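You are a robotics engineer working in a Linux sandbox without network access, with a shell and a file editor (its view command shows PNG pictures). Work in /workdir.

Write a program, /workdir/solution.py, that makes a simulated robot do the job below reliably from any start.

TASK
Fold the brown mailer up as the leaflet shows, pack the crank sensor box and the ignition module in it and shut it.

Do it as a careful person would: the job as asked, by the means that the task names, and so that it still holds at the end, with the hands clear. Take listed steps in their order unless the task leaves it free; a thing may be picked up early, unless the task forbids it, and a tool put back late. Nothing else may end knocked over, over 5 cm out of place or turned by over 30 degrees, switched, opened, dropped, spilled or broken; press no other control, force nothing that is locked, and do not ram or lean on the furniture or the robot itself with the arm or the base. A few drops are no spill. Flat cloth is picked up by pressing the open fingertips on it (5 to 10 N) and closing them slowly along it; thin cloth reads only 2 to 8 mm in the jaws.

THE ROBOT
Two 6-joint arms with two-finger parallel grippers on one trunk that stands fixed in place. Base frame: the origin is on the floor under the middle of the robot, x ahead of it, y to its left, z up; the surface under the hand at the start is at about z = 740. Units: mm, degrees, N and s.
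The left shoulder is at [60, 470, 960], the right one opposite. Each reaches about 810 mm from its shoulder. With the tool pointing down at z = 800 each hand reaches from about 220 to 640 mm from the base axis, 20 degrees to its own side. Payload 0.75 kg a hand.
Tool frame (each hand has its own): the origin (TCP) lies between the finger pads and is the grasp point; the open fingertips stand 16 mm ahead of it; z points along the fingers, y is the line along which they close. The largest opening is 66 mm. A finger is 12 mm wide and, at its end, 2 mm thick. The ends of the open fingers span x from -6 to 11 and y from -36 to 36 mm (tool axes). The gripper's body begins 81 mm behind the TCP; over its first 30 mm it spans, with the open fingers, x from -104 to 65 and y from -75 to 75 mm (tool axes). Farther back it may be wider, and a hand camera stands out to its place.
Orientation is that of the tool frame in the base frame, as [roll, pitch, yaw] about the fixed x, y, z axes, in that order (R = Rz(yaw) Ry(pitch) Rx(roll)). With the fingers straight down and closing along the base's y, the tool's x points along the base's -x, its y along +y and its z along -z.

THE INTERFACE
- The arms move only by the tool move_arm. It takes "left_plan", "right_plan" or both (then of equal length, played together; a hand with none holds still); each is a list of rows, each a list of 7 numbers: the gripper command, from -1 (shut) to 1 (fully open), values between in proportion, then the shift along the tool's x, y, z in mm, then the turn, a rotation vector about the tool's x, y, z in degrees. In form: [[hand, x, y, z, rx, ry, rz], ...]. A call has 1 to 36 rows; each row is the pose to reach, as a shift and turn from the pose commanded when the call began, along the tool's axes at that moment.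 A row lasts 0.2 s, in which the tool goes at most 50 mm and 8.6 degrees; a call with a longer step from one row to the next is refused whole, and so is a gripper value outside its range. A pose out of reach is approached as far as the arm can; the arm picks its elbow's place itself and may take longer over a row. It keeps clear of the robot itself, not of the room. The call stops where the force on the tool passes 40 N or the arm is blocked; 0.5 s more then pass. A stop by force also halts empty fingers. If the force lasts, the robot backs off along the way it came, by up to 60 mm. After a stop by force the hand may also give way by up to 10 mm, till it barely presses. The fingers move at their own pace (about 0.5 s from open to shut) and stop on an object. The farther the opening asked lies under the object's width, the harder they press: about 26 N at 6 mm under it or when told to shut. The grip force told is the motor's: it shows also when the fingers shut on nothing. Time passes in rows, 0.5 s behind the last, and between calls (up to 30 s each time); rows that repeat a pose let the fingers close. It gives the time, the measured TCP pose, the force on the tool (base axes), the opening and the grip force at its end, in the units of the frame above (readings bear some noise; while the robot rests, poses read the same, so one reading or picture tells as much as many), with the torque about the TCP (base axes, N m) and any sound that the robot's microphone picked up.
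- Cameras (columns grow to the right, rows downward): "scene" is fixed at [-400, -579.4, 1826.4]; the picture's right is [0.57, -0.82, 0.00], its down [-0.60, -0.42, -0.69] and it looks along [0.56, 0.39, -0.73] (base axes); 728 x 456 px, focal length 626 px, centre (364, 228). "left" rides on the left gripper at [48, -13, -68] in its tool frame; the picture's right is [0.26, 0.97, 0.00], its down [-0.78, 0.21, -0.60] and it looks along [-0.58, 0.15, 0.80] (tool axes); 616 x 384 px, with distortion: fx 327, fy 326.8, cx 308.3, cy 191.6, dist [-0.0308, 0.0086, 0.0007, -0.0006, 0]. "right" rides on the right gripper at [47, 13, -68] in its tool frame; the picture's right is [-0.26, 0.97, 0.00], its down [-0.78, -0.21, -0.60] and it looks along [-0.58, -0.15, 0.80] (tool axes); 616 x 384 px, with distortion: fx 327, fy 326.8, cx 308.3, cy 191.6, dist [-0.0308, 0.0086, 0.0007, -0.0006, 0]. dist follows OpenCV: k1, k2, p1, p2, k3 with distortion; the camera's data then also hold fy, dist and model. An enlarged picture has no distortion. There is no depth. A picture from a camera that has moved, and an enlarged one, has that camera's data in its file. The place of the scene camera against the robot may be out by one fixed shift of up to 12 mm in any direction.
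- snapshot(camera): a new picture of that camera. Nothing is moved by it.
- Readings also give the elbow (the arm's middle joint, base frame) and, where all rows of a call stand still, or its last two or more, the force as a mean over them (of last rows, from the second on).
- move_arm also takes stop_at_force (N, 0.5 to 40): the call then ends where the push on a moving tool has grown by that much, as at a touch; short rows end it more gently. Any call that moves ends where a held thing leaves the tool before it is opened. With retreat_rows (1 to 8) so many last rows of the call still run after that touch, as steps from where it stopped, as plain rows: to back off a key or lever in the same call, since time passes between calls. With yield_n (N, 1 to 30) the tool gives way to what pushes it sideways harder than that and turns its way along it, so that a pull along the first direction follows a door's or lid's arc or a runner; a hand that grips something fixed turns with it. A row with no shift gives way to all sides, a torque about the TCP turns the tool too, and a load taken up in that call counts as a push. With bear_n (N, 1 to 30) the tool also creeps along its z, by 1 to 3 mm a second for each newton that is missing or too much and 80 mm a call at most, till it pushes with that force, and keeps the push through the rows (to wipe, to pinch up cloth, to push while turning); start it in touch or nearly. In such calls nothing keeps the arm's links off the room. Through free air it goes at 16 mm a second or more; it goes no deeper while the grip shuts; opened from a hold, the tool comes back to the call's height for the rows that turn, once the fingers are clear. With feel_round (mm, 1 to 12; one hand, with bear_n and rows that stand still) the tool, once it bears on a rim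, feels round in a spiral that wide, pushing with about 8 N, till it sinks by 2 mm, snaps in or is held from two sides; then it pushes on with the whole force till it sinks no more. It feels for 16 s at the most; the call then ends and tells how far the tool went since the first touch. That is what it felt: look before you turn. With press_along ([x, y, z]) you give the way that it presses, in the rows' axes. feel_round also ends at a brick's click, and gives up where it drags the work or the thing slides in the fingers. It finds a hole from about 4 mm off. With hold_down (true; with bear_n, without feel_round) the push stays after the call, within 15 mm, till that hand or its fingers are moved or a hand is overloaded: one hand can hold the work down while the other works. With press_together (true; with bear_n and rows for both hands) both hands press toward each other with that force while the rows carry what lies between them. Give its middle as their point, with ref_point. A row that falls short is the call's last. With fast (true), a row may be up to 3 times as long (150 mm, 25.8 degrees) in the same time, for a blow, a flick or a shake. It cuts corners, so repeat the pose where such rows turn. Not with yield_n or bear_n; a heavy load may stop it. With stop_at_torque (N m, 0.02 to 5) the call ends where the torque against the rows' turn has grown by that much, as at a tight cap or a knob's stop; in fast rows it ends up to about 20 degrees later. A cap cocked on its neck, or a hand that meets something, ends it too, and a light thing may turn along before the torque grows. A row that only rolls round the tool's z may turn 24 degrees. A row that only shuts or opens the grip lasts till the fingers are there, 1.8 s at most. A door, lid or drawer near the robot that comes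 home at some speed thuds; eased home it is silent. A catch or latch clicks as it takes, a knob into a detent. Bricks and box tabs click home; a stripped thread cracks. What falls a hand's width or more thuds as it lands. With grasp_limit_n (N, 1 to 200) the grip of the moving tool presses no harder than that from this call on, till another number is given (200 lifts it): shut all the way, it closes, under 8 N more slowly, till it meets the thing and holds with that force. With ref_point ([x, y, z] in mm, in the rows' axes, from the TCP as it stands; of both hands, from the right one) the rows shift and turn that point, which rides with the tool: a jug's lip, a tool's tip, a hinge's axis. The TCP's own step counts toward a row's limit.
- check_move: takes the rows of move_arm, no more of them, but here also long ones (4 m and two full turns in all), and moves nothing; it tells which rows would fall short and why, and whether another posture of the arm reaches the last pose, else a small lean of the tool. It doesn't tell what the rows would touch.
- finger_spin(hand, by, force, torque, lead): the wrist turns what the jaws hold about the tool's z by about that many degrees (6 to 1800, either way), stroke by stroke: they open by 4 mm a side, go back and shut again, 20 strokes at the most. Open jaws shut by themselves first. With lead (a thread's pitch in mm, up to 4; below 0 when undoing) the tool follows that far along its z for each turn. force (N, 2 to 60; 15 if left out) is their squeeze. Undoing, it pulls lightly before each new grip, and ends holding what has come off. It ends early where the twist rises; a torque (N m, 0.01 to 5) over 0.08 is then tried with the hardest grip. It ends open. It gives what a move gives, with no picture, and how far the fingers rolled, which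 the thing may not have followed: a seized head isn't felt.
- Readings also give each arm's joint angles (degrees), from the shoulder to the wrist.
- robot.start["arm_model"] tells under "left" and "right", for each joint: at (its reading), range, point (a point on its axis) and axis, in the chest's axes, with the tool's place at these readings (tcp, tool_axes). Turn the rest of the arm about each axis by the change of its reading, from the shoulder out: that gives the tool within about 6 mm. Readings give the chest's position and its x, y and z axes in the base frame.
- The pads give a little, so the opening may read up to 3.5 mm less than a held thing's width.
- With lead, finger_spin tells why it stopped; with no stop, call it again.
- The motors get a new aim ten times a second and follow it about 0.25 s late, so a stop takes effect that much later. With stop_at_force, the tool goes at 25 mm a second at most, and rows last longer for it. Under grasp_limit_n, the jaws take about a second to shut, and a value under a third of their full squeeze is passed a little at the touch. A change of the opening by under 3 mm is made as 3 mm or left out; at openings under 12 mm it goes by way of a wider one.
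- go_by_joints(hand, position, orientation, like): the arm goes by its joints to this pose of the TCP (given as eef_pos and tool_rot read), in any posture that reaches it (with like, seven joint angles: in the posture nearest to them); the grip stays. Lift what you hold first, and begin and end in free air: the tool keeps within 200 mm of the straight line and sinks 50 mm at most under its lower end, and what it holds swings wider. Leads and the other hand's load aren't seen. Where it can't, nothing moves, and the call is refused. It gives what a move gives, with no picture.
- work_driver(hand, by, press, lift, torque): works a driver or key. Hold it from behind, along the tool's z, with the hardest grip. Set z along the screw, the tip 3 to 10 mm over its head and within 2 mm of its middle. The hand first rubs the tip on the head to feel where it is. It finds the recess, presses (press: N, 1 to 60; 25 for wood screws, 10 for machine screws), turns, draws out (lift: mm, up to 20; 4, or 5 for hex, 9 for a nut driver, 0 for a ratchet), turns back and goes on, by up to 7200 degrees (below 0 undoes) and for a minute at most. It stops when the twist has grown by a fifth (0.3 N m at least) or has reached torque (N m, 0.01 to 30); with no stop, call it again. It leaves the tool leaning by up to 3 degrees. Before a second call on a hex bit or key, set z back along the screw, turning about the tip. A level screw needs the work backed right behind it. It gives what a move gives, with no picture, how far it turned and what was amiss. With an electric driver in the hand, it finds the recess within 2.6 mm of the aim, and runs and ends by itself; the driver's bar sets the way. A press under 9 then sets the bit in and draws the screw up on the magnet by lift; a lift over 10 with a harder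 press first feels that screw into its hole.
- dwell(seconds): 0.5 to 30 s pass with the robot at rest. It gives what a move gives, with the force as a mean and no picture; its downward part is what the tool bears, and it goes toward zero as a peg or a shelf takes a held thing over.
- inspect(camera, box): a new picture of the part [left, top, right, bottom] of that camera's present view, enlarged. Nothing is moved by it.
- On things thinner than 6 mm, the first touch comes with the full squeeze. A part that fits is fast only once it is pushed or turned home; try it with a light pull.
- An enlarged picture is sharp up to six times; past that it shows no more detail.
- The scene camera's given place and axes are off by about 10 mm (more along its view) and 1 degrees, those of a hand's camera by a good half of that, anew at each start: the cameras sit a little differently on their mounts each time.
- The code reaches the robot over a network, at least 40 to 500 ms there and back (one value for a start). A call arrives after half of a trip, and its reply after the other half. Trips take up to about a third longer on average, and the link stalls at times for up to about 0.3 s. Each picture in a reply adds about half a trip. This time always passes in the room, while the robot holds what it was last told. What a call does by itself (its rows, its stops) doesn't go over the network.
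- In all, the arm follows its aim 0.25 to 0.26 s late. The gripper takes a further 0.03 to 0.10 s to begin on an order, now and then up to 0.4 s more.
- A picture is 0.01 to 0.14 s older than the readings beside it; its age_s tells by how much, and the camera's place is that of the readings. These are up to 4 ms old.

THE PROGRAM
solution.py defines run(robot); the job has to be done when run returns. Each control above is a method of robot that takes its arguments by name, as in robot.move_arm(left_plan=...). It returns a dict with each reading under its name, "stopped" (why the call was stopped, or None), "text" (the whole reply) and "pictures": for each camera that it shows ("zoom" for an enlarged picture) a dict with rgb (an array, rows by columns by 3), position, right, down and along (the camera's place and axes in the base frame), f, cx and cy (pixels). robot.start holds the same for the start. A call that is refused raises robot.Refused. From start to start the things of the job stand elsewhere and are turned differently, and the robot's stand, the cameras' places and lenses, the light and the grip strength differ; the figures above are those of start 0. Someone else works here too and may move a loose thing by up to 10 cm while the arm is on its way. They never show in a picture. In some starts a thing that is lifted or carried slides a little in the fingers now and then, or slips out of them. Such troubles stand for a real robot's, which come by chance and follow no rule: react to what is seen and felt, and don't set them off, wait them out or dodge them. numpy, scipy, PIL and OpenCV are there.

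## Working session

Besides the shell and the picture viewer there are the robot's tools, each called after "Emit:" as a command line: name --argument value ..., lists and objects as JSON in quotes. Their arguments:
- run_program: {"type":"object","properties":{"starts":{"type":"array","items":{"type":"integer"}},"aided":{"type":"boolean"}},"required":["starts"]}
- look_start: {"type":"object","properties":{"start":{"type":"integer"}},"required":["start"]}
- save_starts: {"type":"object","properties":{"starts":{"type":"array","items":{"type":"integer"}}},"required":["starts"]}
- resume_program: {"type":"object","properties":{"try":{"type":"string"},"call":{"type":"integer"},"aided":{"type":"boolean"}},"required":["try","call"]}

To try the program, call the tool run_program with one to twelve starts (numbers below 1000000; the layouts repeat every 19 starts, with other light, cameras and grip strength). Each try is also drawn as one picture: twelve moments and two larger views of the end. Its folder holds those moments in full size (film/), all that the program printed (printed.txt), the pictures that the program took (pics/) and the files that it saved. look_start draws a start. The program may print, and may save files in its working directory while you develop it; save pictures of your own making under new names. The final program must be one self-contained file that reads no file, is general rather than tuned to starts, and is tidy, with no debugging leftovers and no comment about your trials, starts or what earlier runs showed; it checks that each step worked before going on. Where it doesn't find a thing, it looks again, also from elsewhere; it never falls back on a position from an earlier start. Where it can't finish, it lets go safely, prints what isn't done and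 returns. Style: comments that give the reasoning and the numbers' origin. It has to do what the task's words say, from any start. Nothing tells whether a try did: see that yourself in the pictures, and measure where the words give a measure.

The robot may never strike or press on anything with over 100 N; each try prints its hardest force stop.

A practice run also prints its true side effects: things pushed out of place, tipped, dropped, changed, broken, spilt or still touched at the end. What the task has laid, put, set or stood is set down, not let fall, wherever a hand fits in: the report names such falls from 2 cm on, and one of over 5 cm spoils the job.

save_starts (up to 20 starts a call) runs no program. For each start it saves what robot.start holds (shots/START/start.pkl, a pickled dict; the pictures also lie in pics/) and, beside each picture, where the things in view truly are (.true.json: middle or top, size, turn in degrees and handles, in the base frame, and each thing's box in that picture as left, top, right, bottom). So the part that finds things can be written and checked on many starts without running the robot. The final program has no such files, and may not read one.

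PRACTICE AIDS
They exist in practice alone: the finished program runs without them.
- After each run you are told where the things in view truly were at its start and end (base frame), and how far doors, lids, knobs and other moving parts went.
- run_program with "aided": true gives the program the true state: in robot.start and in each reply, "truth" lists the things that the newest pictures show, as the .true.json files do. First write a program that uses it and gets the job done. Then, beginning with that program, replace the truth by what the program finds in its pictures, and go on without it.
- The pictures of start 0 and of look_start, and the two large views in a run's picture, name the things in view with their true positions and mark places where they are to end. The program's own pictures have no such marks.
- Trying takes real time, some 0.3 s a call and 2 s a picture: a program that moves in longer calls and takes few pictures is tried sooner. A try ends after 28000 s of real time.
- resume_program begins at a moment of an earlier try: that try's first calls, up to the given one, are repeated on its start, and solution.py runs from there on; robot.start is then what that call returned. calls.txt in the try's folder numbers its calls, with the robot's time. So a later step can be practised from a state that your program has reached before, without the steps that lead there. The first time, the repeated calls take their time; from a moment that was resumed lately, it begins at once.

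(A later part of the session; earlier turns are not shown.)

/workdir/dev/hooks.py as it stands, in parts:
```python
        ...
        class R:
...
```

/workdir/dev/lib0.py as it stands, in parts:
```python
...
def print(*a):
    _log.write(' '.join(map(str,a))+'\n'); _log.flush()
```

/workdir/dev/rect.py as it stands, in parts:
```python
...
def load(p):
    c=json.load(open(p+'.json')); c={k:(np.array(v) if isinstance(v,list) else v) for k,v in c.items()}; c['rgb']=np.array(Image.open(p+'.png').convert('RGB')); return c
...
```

Emit:
run_program --starts '[12,0,8]' --aided true

```text
start 12: the program ran to its end; ended at 320 s after 220 calls; force stops 0; side effects: none; picture: runs/053_start12/film.png
truly, at the start (base frame, mm): brown mailer middle [349.0, -58.0, 741.0], turned -87.0 degrees; crank sensor box middle [336.0, -364.0, 749.0], turned 153.0 degrees; brown mailer inside top [353.0, -57.0, 743.0], turned -87.0 degrees; ignition module middle [399.0, 300.0, 748.0], turned -128.0 degrees; brown mailer left wall top middle [340.0, 102.0, 742.0], turned to -0.0 degrees (shut 90.0, open 0.0); brown mailer left outer wall middle [342.0, 67.0, 742.0], turned to -0.0 degrees (shut 90.0, open 0.0); brown mailer left inner wall middle [338.0, 136.0, 742.0], turned to -0.0 degrees (shut 90.0, open 0.0); brown mailer left front ear middle [259.0, 51.0, 742.0], turned to -0.0 degrees (shut 90.0, open 0.0); brown mailer left back ear middle [427.0, 60.0, 741.0], turned to 0.0 degrees (shut 90.0, open 0.0); brown mailer front wall middle [264.0, -62.0, 741.0], turned to 0.0 degrees (shut 90.0, open 0.0); brown mailer back wall middle [434.0, -53.0, 741.0], turned to -0.0 degrees (shut 90.0, open 0.0); brown mailer left lid wing middle [513.0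, 57.0, 741.0], turned to 0.0 degrees (shut 90.0, open 0.0); brown mailer right inner wall middle [359.0, -252.0, 741.0], turned to -0.0 degrees (shut 90.0, open 0.0); brown mailer right wall top middle [358.0, -217.0, 741.0], turned to -0.0 degrees (shut 90.0, open 0.0); brown mailer right outer wall middle [356.0, -183.0, 741.0], turned to -0.0 degrees (shut 90.0, open 0.0); brown mailer right front ear middle [271.0, -176.0, 741.0], turned to -0.0 degrees (shut 90.0, open 0.0)
truly, at the end (base frame, mm): brown mailer middle [353.0, -76.0, 742.0], turned -97.0 degrees; crank sensor box middle [540.0, -367.0, 749.0], turned 167.0 degrees; brown mailer inside top [357.0, -77.0, 743.0], turned -97.0 degrees; ignition module middle [537.0, 362.0, 748.0], turned -165.0 degrees; brown mailer left inner wall middle [378.0, 116.0, 742.0], turned to 0.2 degrees (shut 90.0, open 0.0); brown mailer left wall top middle [373.0, 82.0, 742.0], turned to -0.2 degrees (shut 90.0, open 0.0); brown mailer left outer wall middle [369.0, 48.0, 742.0], turned to 0.0 degrees (shut 90.0, open 0.0); brown mailer left front ear middle [284.0, 47.0, 742.0], turned to 0.0 degrees (shut 90.0, open 0.0); brown mailer left back ear middle [451.0, 26.0, 742.0], turned to 0.0 degrees (shut 90.0, open 0.0); brown mailer right inner wall middle [328.0, -269.0, 742.0], turned to -0.1 degrees (shut 90.0, open 0.0); brown mailer right wall top middle [333.0, -235.0, 742.0], turned to 0.1 degrees (shut 90.0, open 0.0); brown mailer right outer wall middle [337.0, -200.0, 742.0], turned to 0.0 degrees (shut 90.0, open 0.0); brown mailer right front ear middle [255.0, -178.0, 742.0], turned to 0.0 degrees (shut 90.0, open 0.0); brown mailer right back ear middle [422.0, -200.0, 742.0], turned to 0.0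 degrees (shut 90.0, open 0.0); brown mailer left lid wing middle [535.0, 7.0, 742.0], turned to 0.0 degrees (shut 90.0, open 0.0); brown mailer front wall middle [268.0, -65.0, 742.0], turned to 0.4 degrees (shut 90.0, open 0.0)
truly, parts that move: brown mailer left wall top turns from 90 (shut) to 0 (open) degrees: -0 at the start, -0.2 to -0 on the way, -0.2 at the end; brown mailer left outer wall turns from 90 (shut) to 0 (open) degrees: -0 at the start, -0 to 0.5 on the way, 0 at the end; brown mailer left inner wall turns from 90 (shut) to 0 (open) degrees: -0 at the start, -0 to 0.2 on the way, 0.2 at the end; brown mailer left front ear turns from 90 (shut) to 0 (open) degrees: -0 at the start, -0 to -0 on the way, 0 at the end; brown mailer left back ear turns from 90 (shut) to 0 (open) degrees: 0 at the start, 0 to 0.1 on the way, 0 at the end; brown mailer front wall turns from 90 (shut) to 0 (open) degrees: 0 at the start, 0 to 0.5 on the way, 0.4 at the end; brown mailer back wall turns from 90 (shut) to 0 (open) degrees: -0 at the start, -0.2 to 0.1 on the way, -0 at the end; brown mailer left lid wing turns from 90 (shut) to 0 (open) degrees: 0 at the start, -0.1 to 0.1 on the way, 0 at the end
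Not done: could not crease the front wall

start 0: the program ran to its end; ended at 609 s after 304 calls; force stops 0; side effects: none; picture: runs/053_start0/film.png
truly, at the start (base frame, mm): brown mailer middle [309.0, -155.0, 741.0], turned -57.0 degrees; crank sensor box middle [351.0, -497.0, 749.0], turned -80.0 degrees; brown mailer inside top [312.0, -153.0, 743.0], turned -57.0 degrees; ignition module middle [356.0, 252.0, 748.0], turned 79.0 degrees; brown mailer left back ear middle [317.0, -14.0, 741.0], turned to 0.0 degrees (shut 90.0, open 0.0); brown mailer left lid wing middle [394.0, 25.0, 741.0], turned to 0.0 degrees (shut 90.0, open 0.0); brown mailer back wall middle [381.0, -109.0, 741.0], turned to -0.0 degrees (shut 90.0, open 0.0); brown mailer lid middle [451.0, -63.0, 741.0], turned to -0.0 degrees (shut 90.0, open 0.0); brown mailer left outer wall middle [241.0, -51.0, 741.0], turned to -0.0 degrees (shut 90.0, open 0.0); brown mailer left wall top middle [222.0, -21.0, 741.0], turned to 0.0 degrees (shut 90.0, open 0.0); brown mailer left inner wall middle [203.0, 7.0, 741.0], turned to 0.0 degrees (shut 90.0, open 0.0); brown mailer tuck flap middle [518.0, -20.0, 741.0], turned to -0.0 degrees (shut 90.0, open 0.0); brown mailer right inner wall middle [415.0, -318.0, 741.0], turned to 0.0 degrees (shut 90.0, open 0.0); brown mailer right wall top middle [396.0, -290.0, 741.0], turned to 0.0 degrees (shut 90.0, open 0.0); brown mailer right outer wall middle [377.0, -260.0, 741.0], turned to -0.0 degrees (shut 90.0, open 0.0); brown mailer right front ear middle [300.0, -297.0, 741.0], turned to -0.0 degrees (shut 90.0, open 0.0)
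truly, at the end (base frame, mm): brown mailer middle [398.0, -5.0, 742.0], turned -91.0 degrees; crank sensor box middle [539.0, -365.0, 749.0], turned -14.0 degrees; brown mailer inside top [402.0, -5.0, 743.0], turned -91.0 degrees; ignition module middle [540.0, 363.0, 748.0], turned -164.0 degrees; brown mailer right inner wall middle [396.0, -199.0, 742.0], turned to 0.1 degrees (shut 90.0, open 0.0); brown mailer right wall top middle [396.0, -165.0, 742.0], turned to -0.3 degrees (shut 90.0, open 0.0); brown mailer right lid wing middle [461.0, -111.0, 857.0], turned to 0.1 degrees (shut 90.0, open 0.0); brown mailer right outer wall middle [397.0, -130.0, 742.0], turned to 0.2 degrees (shut 90.0, open 0.0); brown mailer right front ear middle [365.0, -93.0, 773.0], turned to 93.2 degrees (shut 90.0, open 0.0); brown mailer right back ear middle [430.0, -94.0, 773.0], turned to 92.3 degrees (shut 90.0, open 0.0); brown mailer left lid wing middle [464.0, 100.0, 857.0], turned to 0.1 degrees (shut 90.0, open 0.0); brown mailer lid middle [462.0, -6.0, 857.0], turned to -0.4 degrees (shut 90.0, open 0.0); brown mailer front wall middle [343.0, -4.0, 773.0], turned to 86.7 degrees (shut 90.0, open 0.0); brown mailer back wall middle [455.0, -6.0, 773.0], turned to 85.4 degrees (shut 90.0, open 0.0); brown mailer left inner wall middle [401.0, 189.0, 742.0], turned to 0.2 degrees (shut 90.0, open 0.0); brown mailer left front ear middle [339.0, 109.0, 771.0], turned to -12.5 degrees (shut 90.0, open 0.0)
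truly, parts that move: brown mailer left back ear turns from 90 (shut) to 0 (open) degrees: 0 at the start, -34.6 to 0.1 on the way, -17.5 at the end; brown mailer left lid wing turns from 90 (shut) to 0 (open) degrees: 0 at the start, 0 to 0.1 on the way, 0.1 at the end; brown mailer back wall turns from 90 (shut) to 0 (open) degrees: -0 at the start, -0 to 149.7 on the way, 85.4 at the end; brown mailer lid turns from 90 (shut) to 0 (open) degrees: -0 at the start, -1.3 to 7.6 on the way, -0.4 at the end; brown mailer left outer wall turns from 90 (shut) to 0 (open) degrees: -0 at the start, -1.4 to 0.8 on the way, -0 at the end; brown mailer left wall top turns from 90 (shut) to 0 (open) degrees: 0 at the start, -0.2 to 1.6 on the way, 0 at the end; brown mailer left inner wall turns from 90 (shut) to 0 (open) degrees: 0 at the start, 0 to 0.2 on the way, 0.2 at the end; brown mailer tuck flap turns from 90 (shut) to 0 (open) degrees: -0 at the start, -0 to 0.1 on the way, 0.1 at the end
Not done: go_by_joints was refused: it found no way there; nothing moved

start 8: the program ran to its end; ended at 821 s after 476 calls; force stops 0; side effects: none; picture: runs/053_start8/film.png
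truly, at the start (base frame, mm): brown mailer middle [344.0, 110.0, 741.0], turned -126.0 degrees; crank sensor box middle [400.0, -240.0, 749.0], turned 130.0 degrees; brown mailer inside top [347.0, 108.0, 743.0], turned -126.0 degrees; ignition module middle [366.0, 478.0, 748.0], turned -14.0 degrees; brown mailer right wall top middle [250.0, -20.0, 741.0], turned to 0.0 degrees (shut 90.0, open 0.0); brown mailer right outer wall middle [271.0, 8.0, 741.0], turned to -0.0 degrees (shut 90.0, open 0.0); brown mailer right inner wall middle [230.0, -48.0, 741.0], turned to 0.0 degrees (shut 90.0, open 0.0); brown mailer right back ear middle [346.0, -32.0, 741.0], turned to 0.0 degrees (shut 90.0, open 0.0); brown mailer left front ear middle [342.0, 251.0, 741.0], turned to -0.0 degrees (shut 90.0, open 0.0); brown mailer right front ear middle [209.0, 67.0, 741.0], turned to -0.0 degrees (shut 90.0, open 0.0); brown mailer right lid wing middle [420.0, -74.0, 741.0], turned to 0.0 degrees (shut 90.0, open 0.0); brown mailer left inner wall middle [457.0, 268.0, 741.0], turned to 0.0 degrees (shut 90.0, open 0.0); brown mailer left wall top middle [437.0, 240.0, 741.0], turned to 0.0 degrees (shut 90.0, open 0.0); brown mailer back wall middle [413.0, 60.0, 741.0], turned to -0.0 degrees (shut 90.0, open 0.0); brown mailer left outer wall middle [417.0, 211.0, 741.0], turned to -0.0 degrees (shut 90.0, open 0.0); brown mailer front wall middle [274.0, 160.0, 741.0], turned to 0.0 degrees (shut 90.0, open 0.0)
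truly, at the end (base frame, mm): brown mailer middle [431.0, -2.0, 741.0], turned -91.0 degrees; crank sensor box middle [534.0, -362.0, 749.0], turned 165.0 degrees; brown mailer inside top [435.0, -2.0, 743.0], turned -91.0 degrees; ignition module middle [535.0, 362.0, 748.0], turned 16.0 degrees; brown mailer right lid wing middle [484.0, -109.0, 857.0], turned to 0.3 degrees (shut 90.0, open 0.0); brown mailer left lid wing middle [490.0, 102.0, 857.0], turned to -1.0 degrees (shut 90.0, open 0.0); brown mailer right wall top middle [428.0, -92.0, 805.0], turned to 80.6 degrees (shut 90.0, open 0.0); brown mailer left wall top middle [433.0, 88.0, 805.0], turned to 80.9 degrees (shut 90.0, open 0.0); brown mailer right outer wall middle [428.0, -96.0, 773.0], turned to 89.6 degrees (shut 90.0, open 0.0); brown mailer right inner wall middle [428.0, -89.0, 775.0], turned to 98.6 degrees (shut 90.0, open 0.0); brown mailer right front ear middle [398.0, -92.0, 772.0], turned to 89.5 degrees (shut 90.0, open 0.0); brown mailer tuck flap middle [489.0, -4.0, 937.0], turned to 0.0 degrees (shut 90.0, open 0.0); brown mailer left outer wall middle [433.0, 91.0, 773.0], turned to 89.6 degrees (shut 90.0, open 0.0); brown mailer right back ear middle [459.0, -93.0, 772.0], turned to 89.5 degrees (shut 90.0, open 0.0); brown mailer left inner wall middle [433.0, 84.0, 775.0], turned to 98.3 degrees (shut 90.0, open 0.0); brown mailer left front ear middle [402.0, 89.0, 772.0], turned to 89.5 degrees (shut 90.0, open 0.0)
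truly, parts that move: brown mailer right wall top turns from 90 (shut) to 0 (open) degrees: 0 at the start, -0.3 to 99.1 on the way, 80.6 at the end; brown mailer right outer wall turns from 90 (shut) to 0 (open) degrees: -0 at the start, -0.1 to 90.4 on the way, 89.6 at the end; brown mailer right inner wall turns from 90 (shut) to 0 (open) degrees: 0 at the start, 0 to 109.5 on the way, 98.6 at the end; brown mailer right back ear turns from 90 (shut) to 0 (open) degrees: 0 at the start, -35.5 to 150.2 on the way, 89.5 at the end; brown mailer left front ear turns from 90 (shut) to 0 (open) degrees: -0 at the start, -27.7 to 159.9 on the way, 89.5 at the end; brown mailer right front ear turns from 90 (shut) to 0 (open) degrees: -0 at the start, -27.7 to 156.8 on the way, 89.5 at the end; brown mailer right lid wing turns from 90 (shut) to 0 (open) degrees: 0 at the start, -19.2 to 41 on the way, 0.3 at the end; brown mailer left inner wall turns from 90 (shut) to 0 (open) degrees: 0 at the start, 0 to 107.8 on the way, 98.3 at the end
Not done: could not roll in the left side
```

```bash
cd /workdir; cat > lg.sh <<'E'
#!/bin/sh
# compact logs of the runs whose folder starts with $1
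for d in runs/$1*; do echo "== $d"; python3 - $d <<'P'
import sys,re
o=''
for l in open(sys.argv[1]+'/log.txt'):
    l=re.sub(r'\s+',' ',l.rstrip()) 
    o+=(' |' if l.startswith(' ') else '\n')+l
print(o.replace('[ ','[').strip())
P
done
E
./lg.sh 053
```

```text
== runs/053_start0
CAL 1.5 16 [306.3 -154.7 33.3] off [-2.7 0.7 0.2] L [-0.4 -0.2 0.3 0.9 0.7 1.6] R [-0.2 -0.5 0.7 1.7 -0.5 -3.9]
park ignition module (52, 88s) | [54] ignit [352.5 254. 79. ] 0.72 err [0.7 1.2 -0.2] z748 | [57] ignit [353.5 255. 78. ] 0.72 err [1.7 2.2 -1.2] z748 | [74] ignit [532.5 362.5 196. ] 0.65 err [-2.8 -2. -0.2] z748
park crank sensor box (75, 128s) | [77] crank [346. -492.5 278. ] 0.62 err [-3.5 3.7 -2.2] z749 | [80] crank [349.5 -495. 280. ] 0.81 err [-0. 1.2 -0.2] z749 | STOP 88 stopped in row 7 (right hand): the held thing left the tool; the commanded pose is now the measured one
BLOCKED the crank sensor box is not in the hand | [93] crank [421.5 -442.5 307. ] 0.71 err [-2.8 2.4 0.8] z749 | [96] crank [424. -443.5 307. ] 0.83 err [-0.3 1.4 0.8] z749 | [111] crank [537. -364.5 346. ] 0.64 err [-0. -1. -0.2] z749 | [114] q0.19 moved [0.3 -3.3 -0.3]
slide (114, 192s) | [127] q0.32 moved [-1.4 -22.6 3.2] | [129] q0.33
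slide AGAIN (129, 218s) | [143] q0.30 moved [2.1 -3.6 0.2]
lift the wing (143, 241s) | [152] q0.23 | [164] q0.23 RLW=21
crease the front wall (164, 281s) | [175] q0.19 | [190] q0.27 moved [-3. 0.9 -1.1] FW=25 RLW=22
raise the back wall (190, 336s) | [198] q0.25 | [210] q0.26 moved [-2.5 -1.9 -1.4] BW=55 RLW=20(22) | [215] q0.32
slide (215, 391s) | [227] q0.31 moved [-1.8 -1.9 -0. ] BW=52?
fold the back wall (227, 414s) | [236] q0.25 | [250] q0.22 BW=88 L=2 LBE=-11(-18) RBE=-17?
fold the front wall (250, 466s) | [265] q0.24 FW=87 LFE=-11 LBE=-11(-18) RFE=-12
flatten the wing (265, 506s) | [276] q0.23 LBE=-12(-18) RLW=0
fold the right front ear (276, 533s) | [291] q0.23 FW=87 LBE=-12(-18) RFE=93?
fold the right back ear (291, 570s)
FAILED go_by_joints was refused: it found no way there; nothing moved
END calls 303 t 608.3 cpu 11 FW=87 BW=89 LFE=-12 LBE=-12 RFE=93 RBE=-18
== runs/053_start12
CAL 2.1 16 [351.1 -57.6 3.2] off [2.1 -0.6 0.1] L [0. 0.1 -0.2 0. -0.7 1.8] R [0.8 0.2 -0.2 -2. -1.2 -1.6]
park ignition module (55, 70s) | [57] ignit [400. 298.5 232. ] 0.72 err [-0.6 -1. -0.1] z748 | [60] ignit [401. 298.5 232. ] 0.81 err [0.4 -1. -0.1] z748 | [75] ignit [213.5 576.5 0. ] 0.50 err [-325. 214.8 164.9] z748 | [77] ignit [536.5 361. 195. ] 0.70 err [-2. -0.7 -0.1] z748
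park crank sensor box (78, 98s) | [80] crank [337.5 -364. 154. ] 0.78 err [-1. 0.6 0.9] z749 | [83] crank [338. -363. 154.] 0.80 err [-0.5 1.6 0.9] z749 | [99] crank [537.5 -361.5 165. ] 0.63 err [-5. 0.8 -0.1] z749 | [102] q0.31
slide (102, 127s) | [116] q0.32 moved [6.4 -9.2 0.3]
lift the wing (116, 146s) | [125] q0.26 | [137] q0.25 RLW=8(13)
lift the wing AGAIN (137, 178s) | [147] q0.23 RLW=43
crease the front wall (147, 198s) | [158] q0.24 | [173] q0.29 moved [6.4 -17. -3.9] RLW=14(15) | [175] q0.29 RLW=14?
crease the front wall AGAIN (175, 245s) | [181] q0.26 | [195] q0.29 moved [-0.2 -24. -2.6] RLW=14 | [197] q0.29 RLW=14?
crease the front wall AGAIN (197, 282s) | [204] q0.24 | [218] q0.29 moved [-3.6 -27. -1.2] RLW=14 | [220] q0.29 RLW=13?
FAILED could not crease the front wall
END calls 220 t 320.1 cpu 10 RLW=13
== runs/053_start8
CAL 2.3 15 [341. 110.2 -35.9] off [-2.6 0.4 -0.1] L [1.2 -0. 0.4 -3.1 -0.3 -1.2] R [1.4 0.1 0.1 -3.4 -0.5 -2.4]
park ignition module (51, 64s) | [53] ignit [366. 476. 346.] 0.66 err [1.8 -2.4 0.1] z748 | [56] ignit [366. 477.5 345. ] 0.81 err [1.8 -0.9 -0.9] z748 | [72] ignit [531. 361.5 16. ] 0.66 err [-2. -0.5 0.1] z748
park crank sensor box (73, 92s) | [75] crank [396. -245. 311.] 0.51 err [-0.5 -5.3 -178.9] z749 | [78] crank [398.5 -238.5 130. ] 0.77 err [2. 1.2 0.1] z749 | [96] crank [528.5 -362.5 165. ] 0.67 err [-1.7 -0.5 0.1] z749 | [99] q0.20
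slide (99, 123s) | [113] q0.24 moved [-0.9 15.5 -4.2]
slide AGAIN (113, 143s) | [127] q0.24 moved [1.7 4. -0.7]
lift the wing (127, 162s) | [136] q0.24 moved [3.4 -2.6 0.3] err [2.7 -2.1 0.1] | [148] q0.23 err [1.7 -2.5 0.1] RLW=15(17)
crease the front wall (148, 193s) | [157] q0.20 err [2.2 -1.8 0.2] | [171] q0.27 moved [-2.4 -1. -1.6] err [3. -1.7 0.1] FW=25 RLW=15(19)
raise the back wall (171, 234s) | [179] q0.25 err [2.4 -1.3 -0. ] RLW=18? | [190] q0.25 err [3.1 -2.2 0. ] BW=54 RLW=16(19) | [195] q0.25 moved [-3.6 3.1 -0.4] RLW=20
slide (195, 280s) | [208] q0.24 BW=50?
fold the back wall (208, 298s) | [217] q0.28 moved [3.1 -1.1 0.3] err [2.4 -1.4 0.1] | [232] q0.29 err [2.7 -0.9 -0.1] BW=88 LBE=-15(-18) RBE=-17?
fold the front wall (232, 343s) | [248] q0.29 err [2.5 -1.2 0.1] FW=87 LFE=-11(-13) RFE=-12
flatten the wing (248, 377s) | [259] q0.30 err [2.8 -1.2 0. ] RLW=0
fold the right front ear (259, 400s) | [271] q0.31 err [3. -1.3 0.2] FW=85 RFE=90?
fold the right back ear (271, 428s) | [286] q0.32 moved [3.4 0.5 1.2] err [2.5 -1.8 -0.1] BW=90 L=-2(-0) RFE=87 RBE=86?
fold the left front ear (286, 459s) | [297] q0.28 moved [-2.7 2.9 -0.2] LBE=-19? RFE=91(86) | [312] q0.30 moved [3.8 -0.8 -1.7] FW=84 LFE=92
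fold the left back ear (312, 506s) | [327] q0.30 FW=81 BW=89 LBE=88?
set the front wall upright (327, 539s) | [335] q0.31 err [-1. 1.9 -0.3] FW=88
curl the right side (335, 553s) | [344] q0.22 moved [4.8 -2.5 0.4] err [2.8 -2.1 -0.1] RFE=87 | [355] q0.24 err [2.8 -2.2 0.1] RWT=3? RIW=11?
raise the right side (355, 588s) | [367] q0.21 err [3.5 -2. 0.1] RFE=90 ROW=52(50) RWT=6? RIW=15?
roll in the right side (367, 615s) | [376] q0.34 err [2.9 -1.8 0.2] LFE=92(90) | heard 384 click, click | [390] q0.33 err [2.7 -1.4 -0.1] RBE=83? ROW=91(90) RWT=91(80) RIW=95?
curl the left side (390, 657s) | [399] q0.19 moved [-1.9 2.4 -0.1] LFE=90 RBE=82(90) ROW=89 RWT=91(80) | [410] q0.18 err [0.2 2.2 -0.2] LWT=10? LIW=9? RBE=82(90) RWT=91(80)
raise the left side (410, 692s) | [420] q0.20 LOW=52(50) LWT=12? LIW=8? RBE=81(90) RWT=91(80)
roll in the left side (420, 716s) | [431] q0.33 LIW=7(18) RBE=81(90) RWT=91(80) | heard 439 click, click | [445] q0.27 moved [3.1 -1.1 -1.1] err [0. 2.5 0. ] L=2(-0) LOW=93? LWT=55(81) LIW=7? RBE=81(90) RWT=91(80)
roll in the left side AGAIN (445, 759s) | [459] q0.27 LOW=94? LWT=54(81) LIW=11? RBE=80(90) RWT=91(80)
roll in the left side AGAIN (459, 787s) | [473] q0.29 err [-0. 2.5 0. ] L=1 LOW=83? LWT=89(81) LIW=87? RBE=78(90) RWT=91(81)
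FAILED could not roll in the left side
END calls 476 t 821.2 cpu 21 FW=90 BW=88 LFE=89 LBE=89 LOW=83 LWT=89 LIW=87 RFE=90 RBE=78 ROW=89 RWT=91 RIW=95
```

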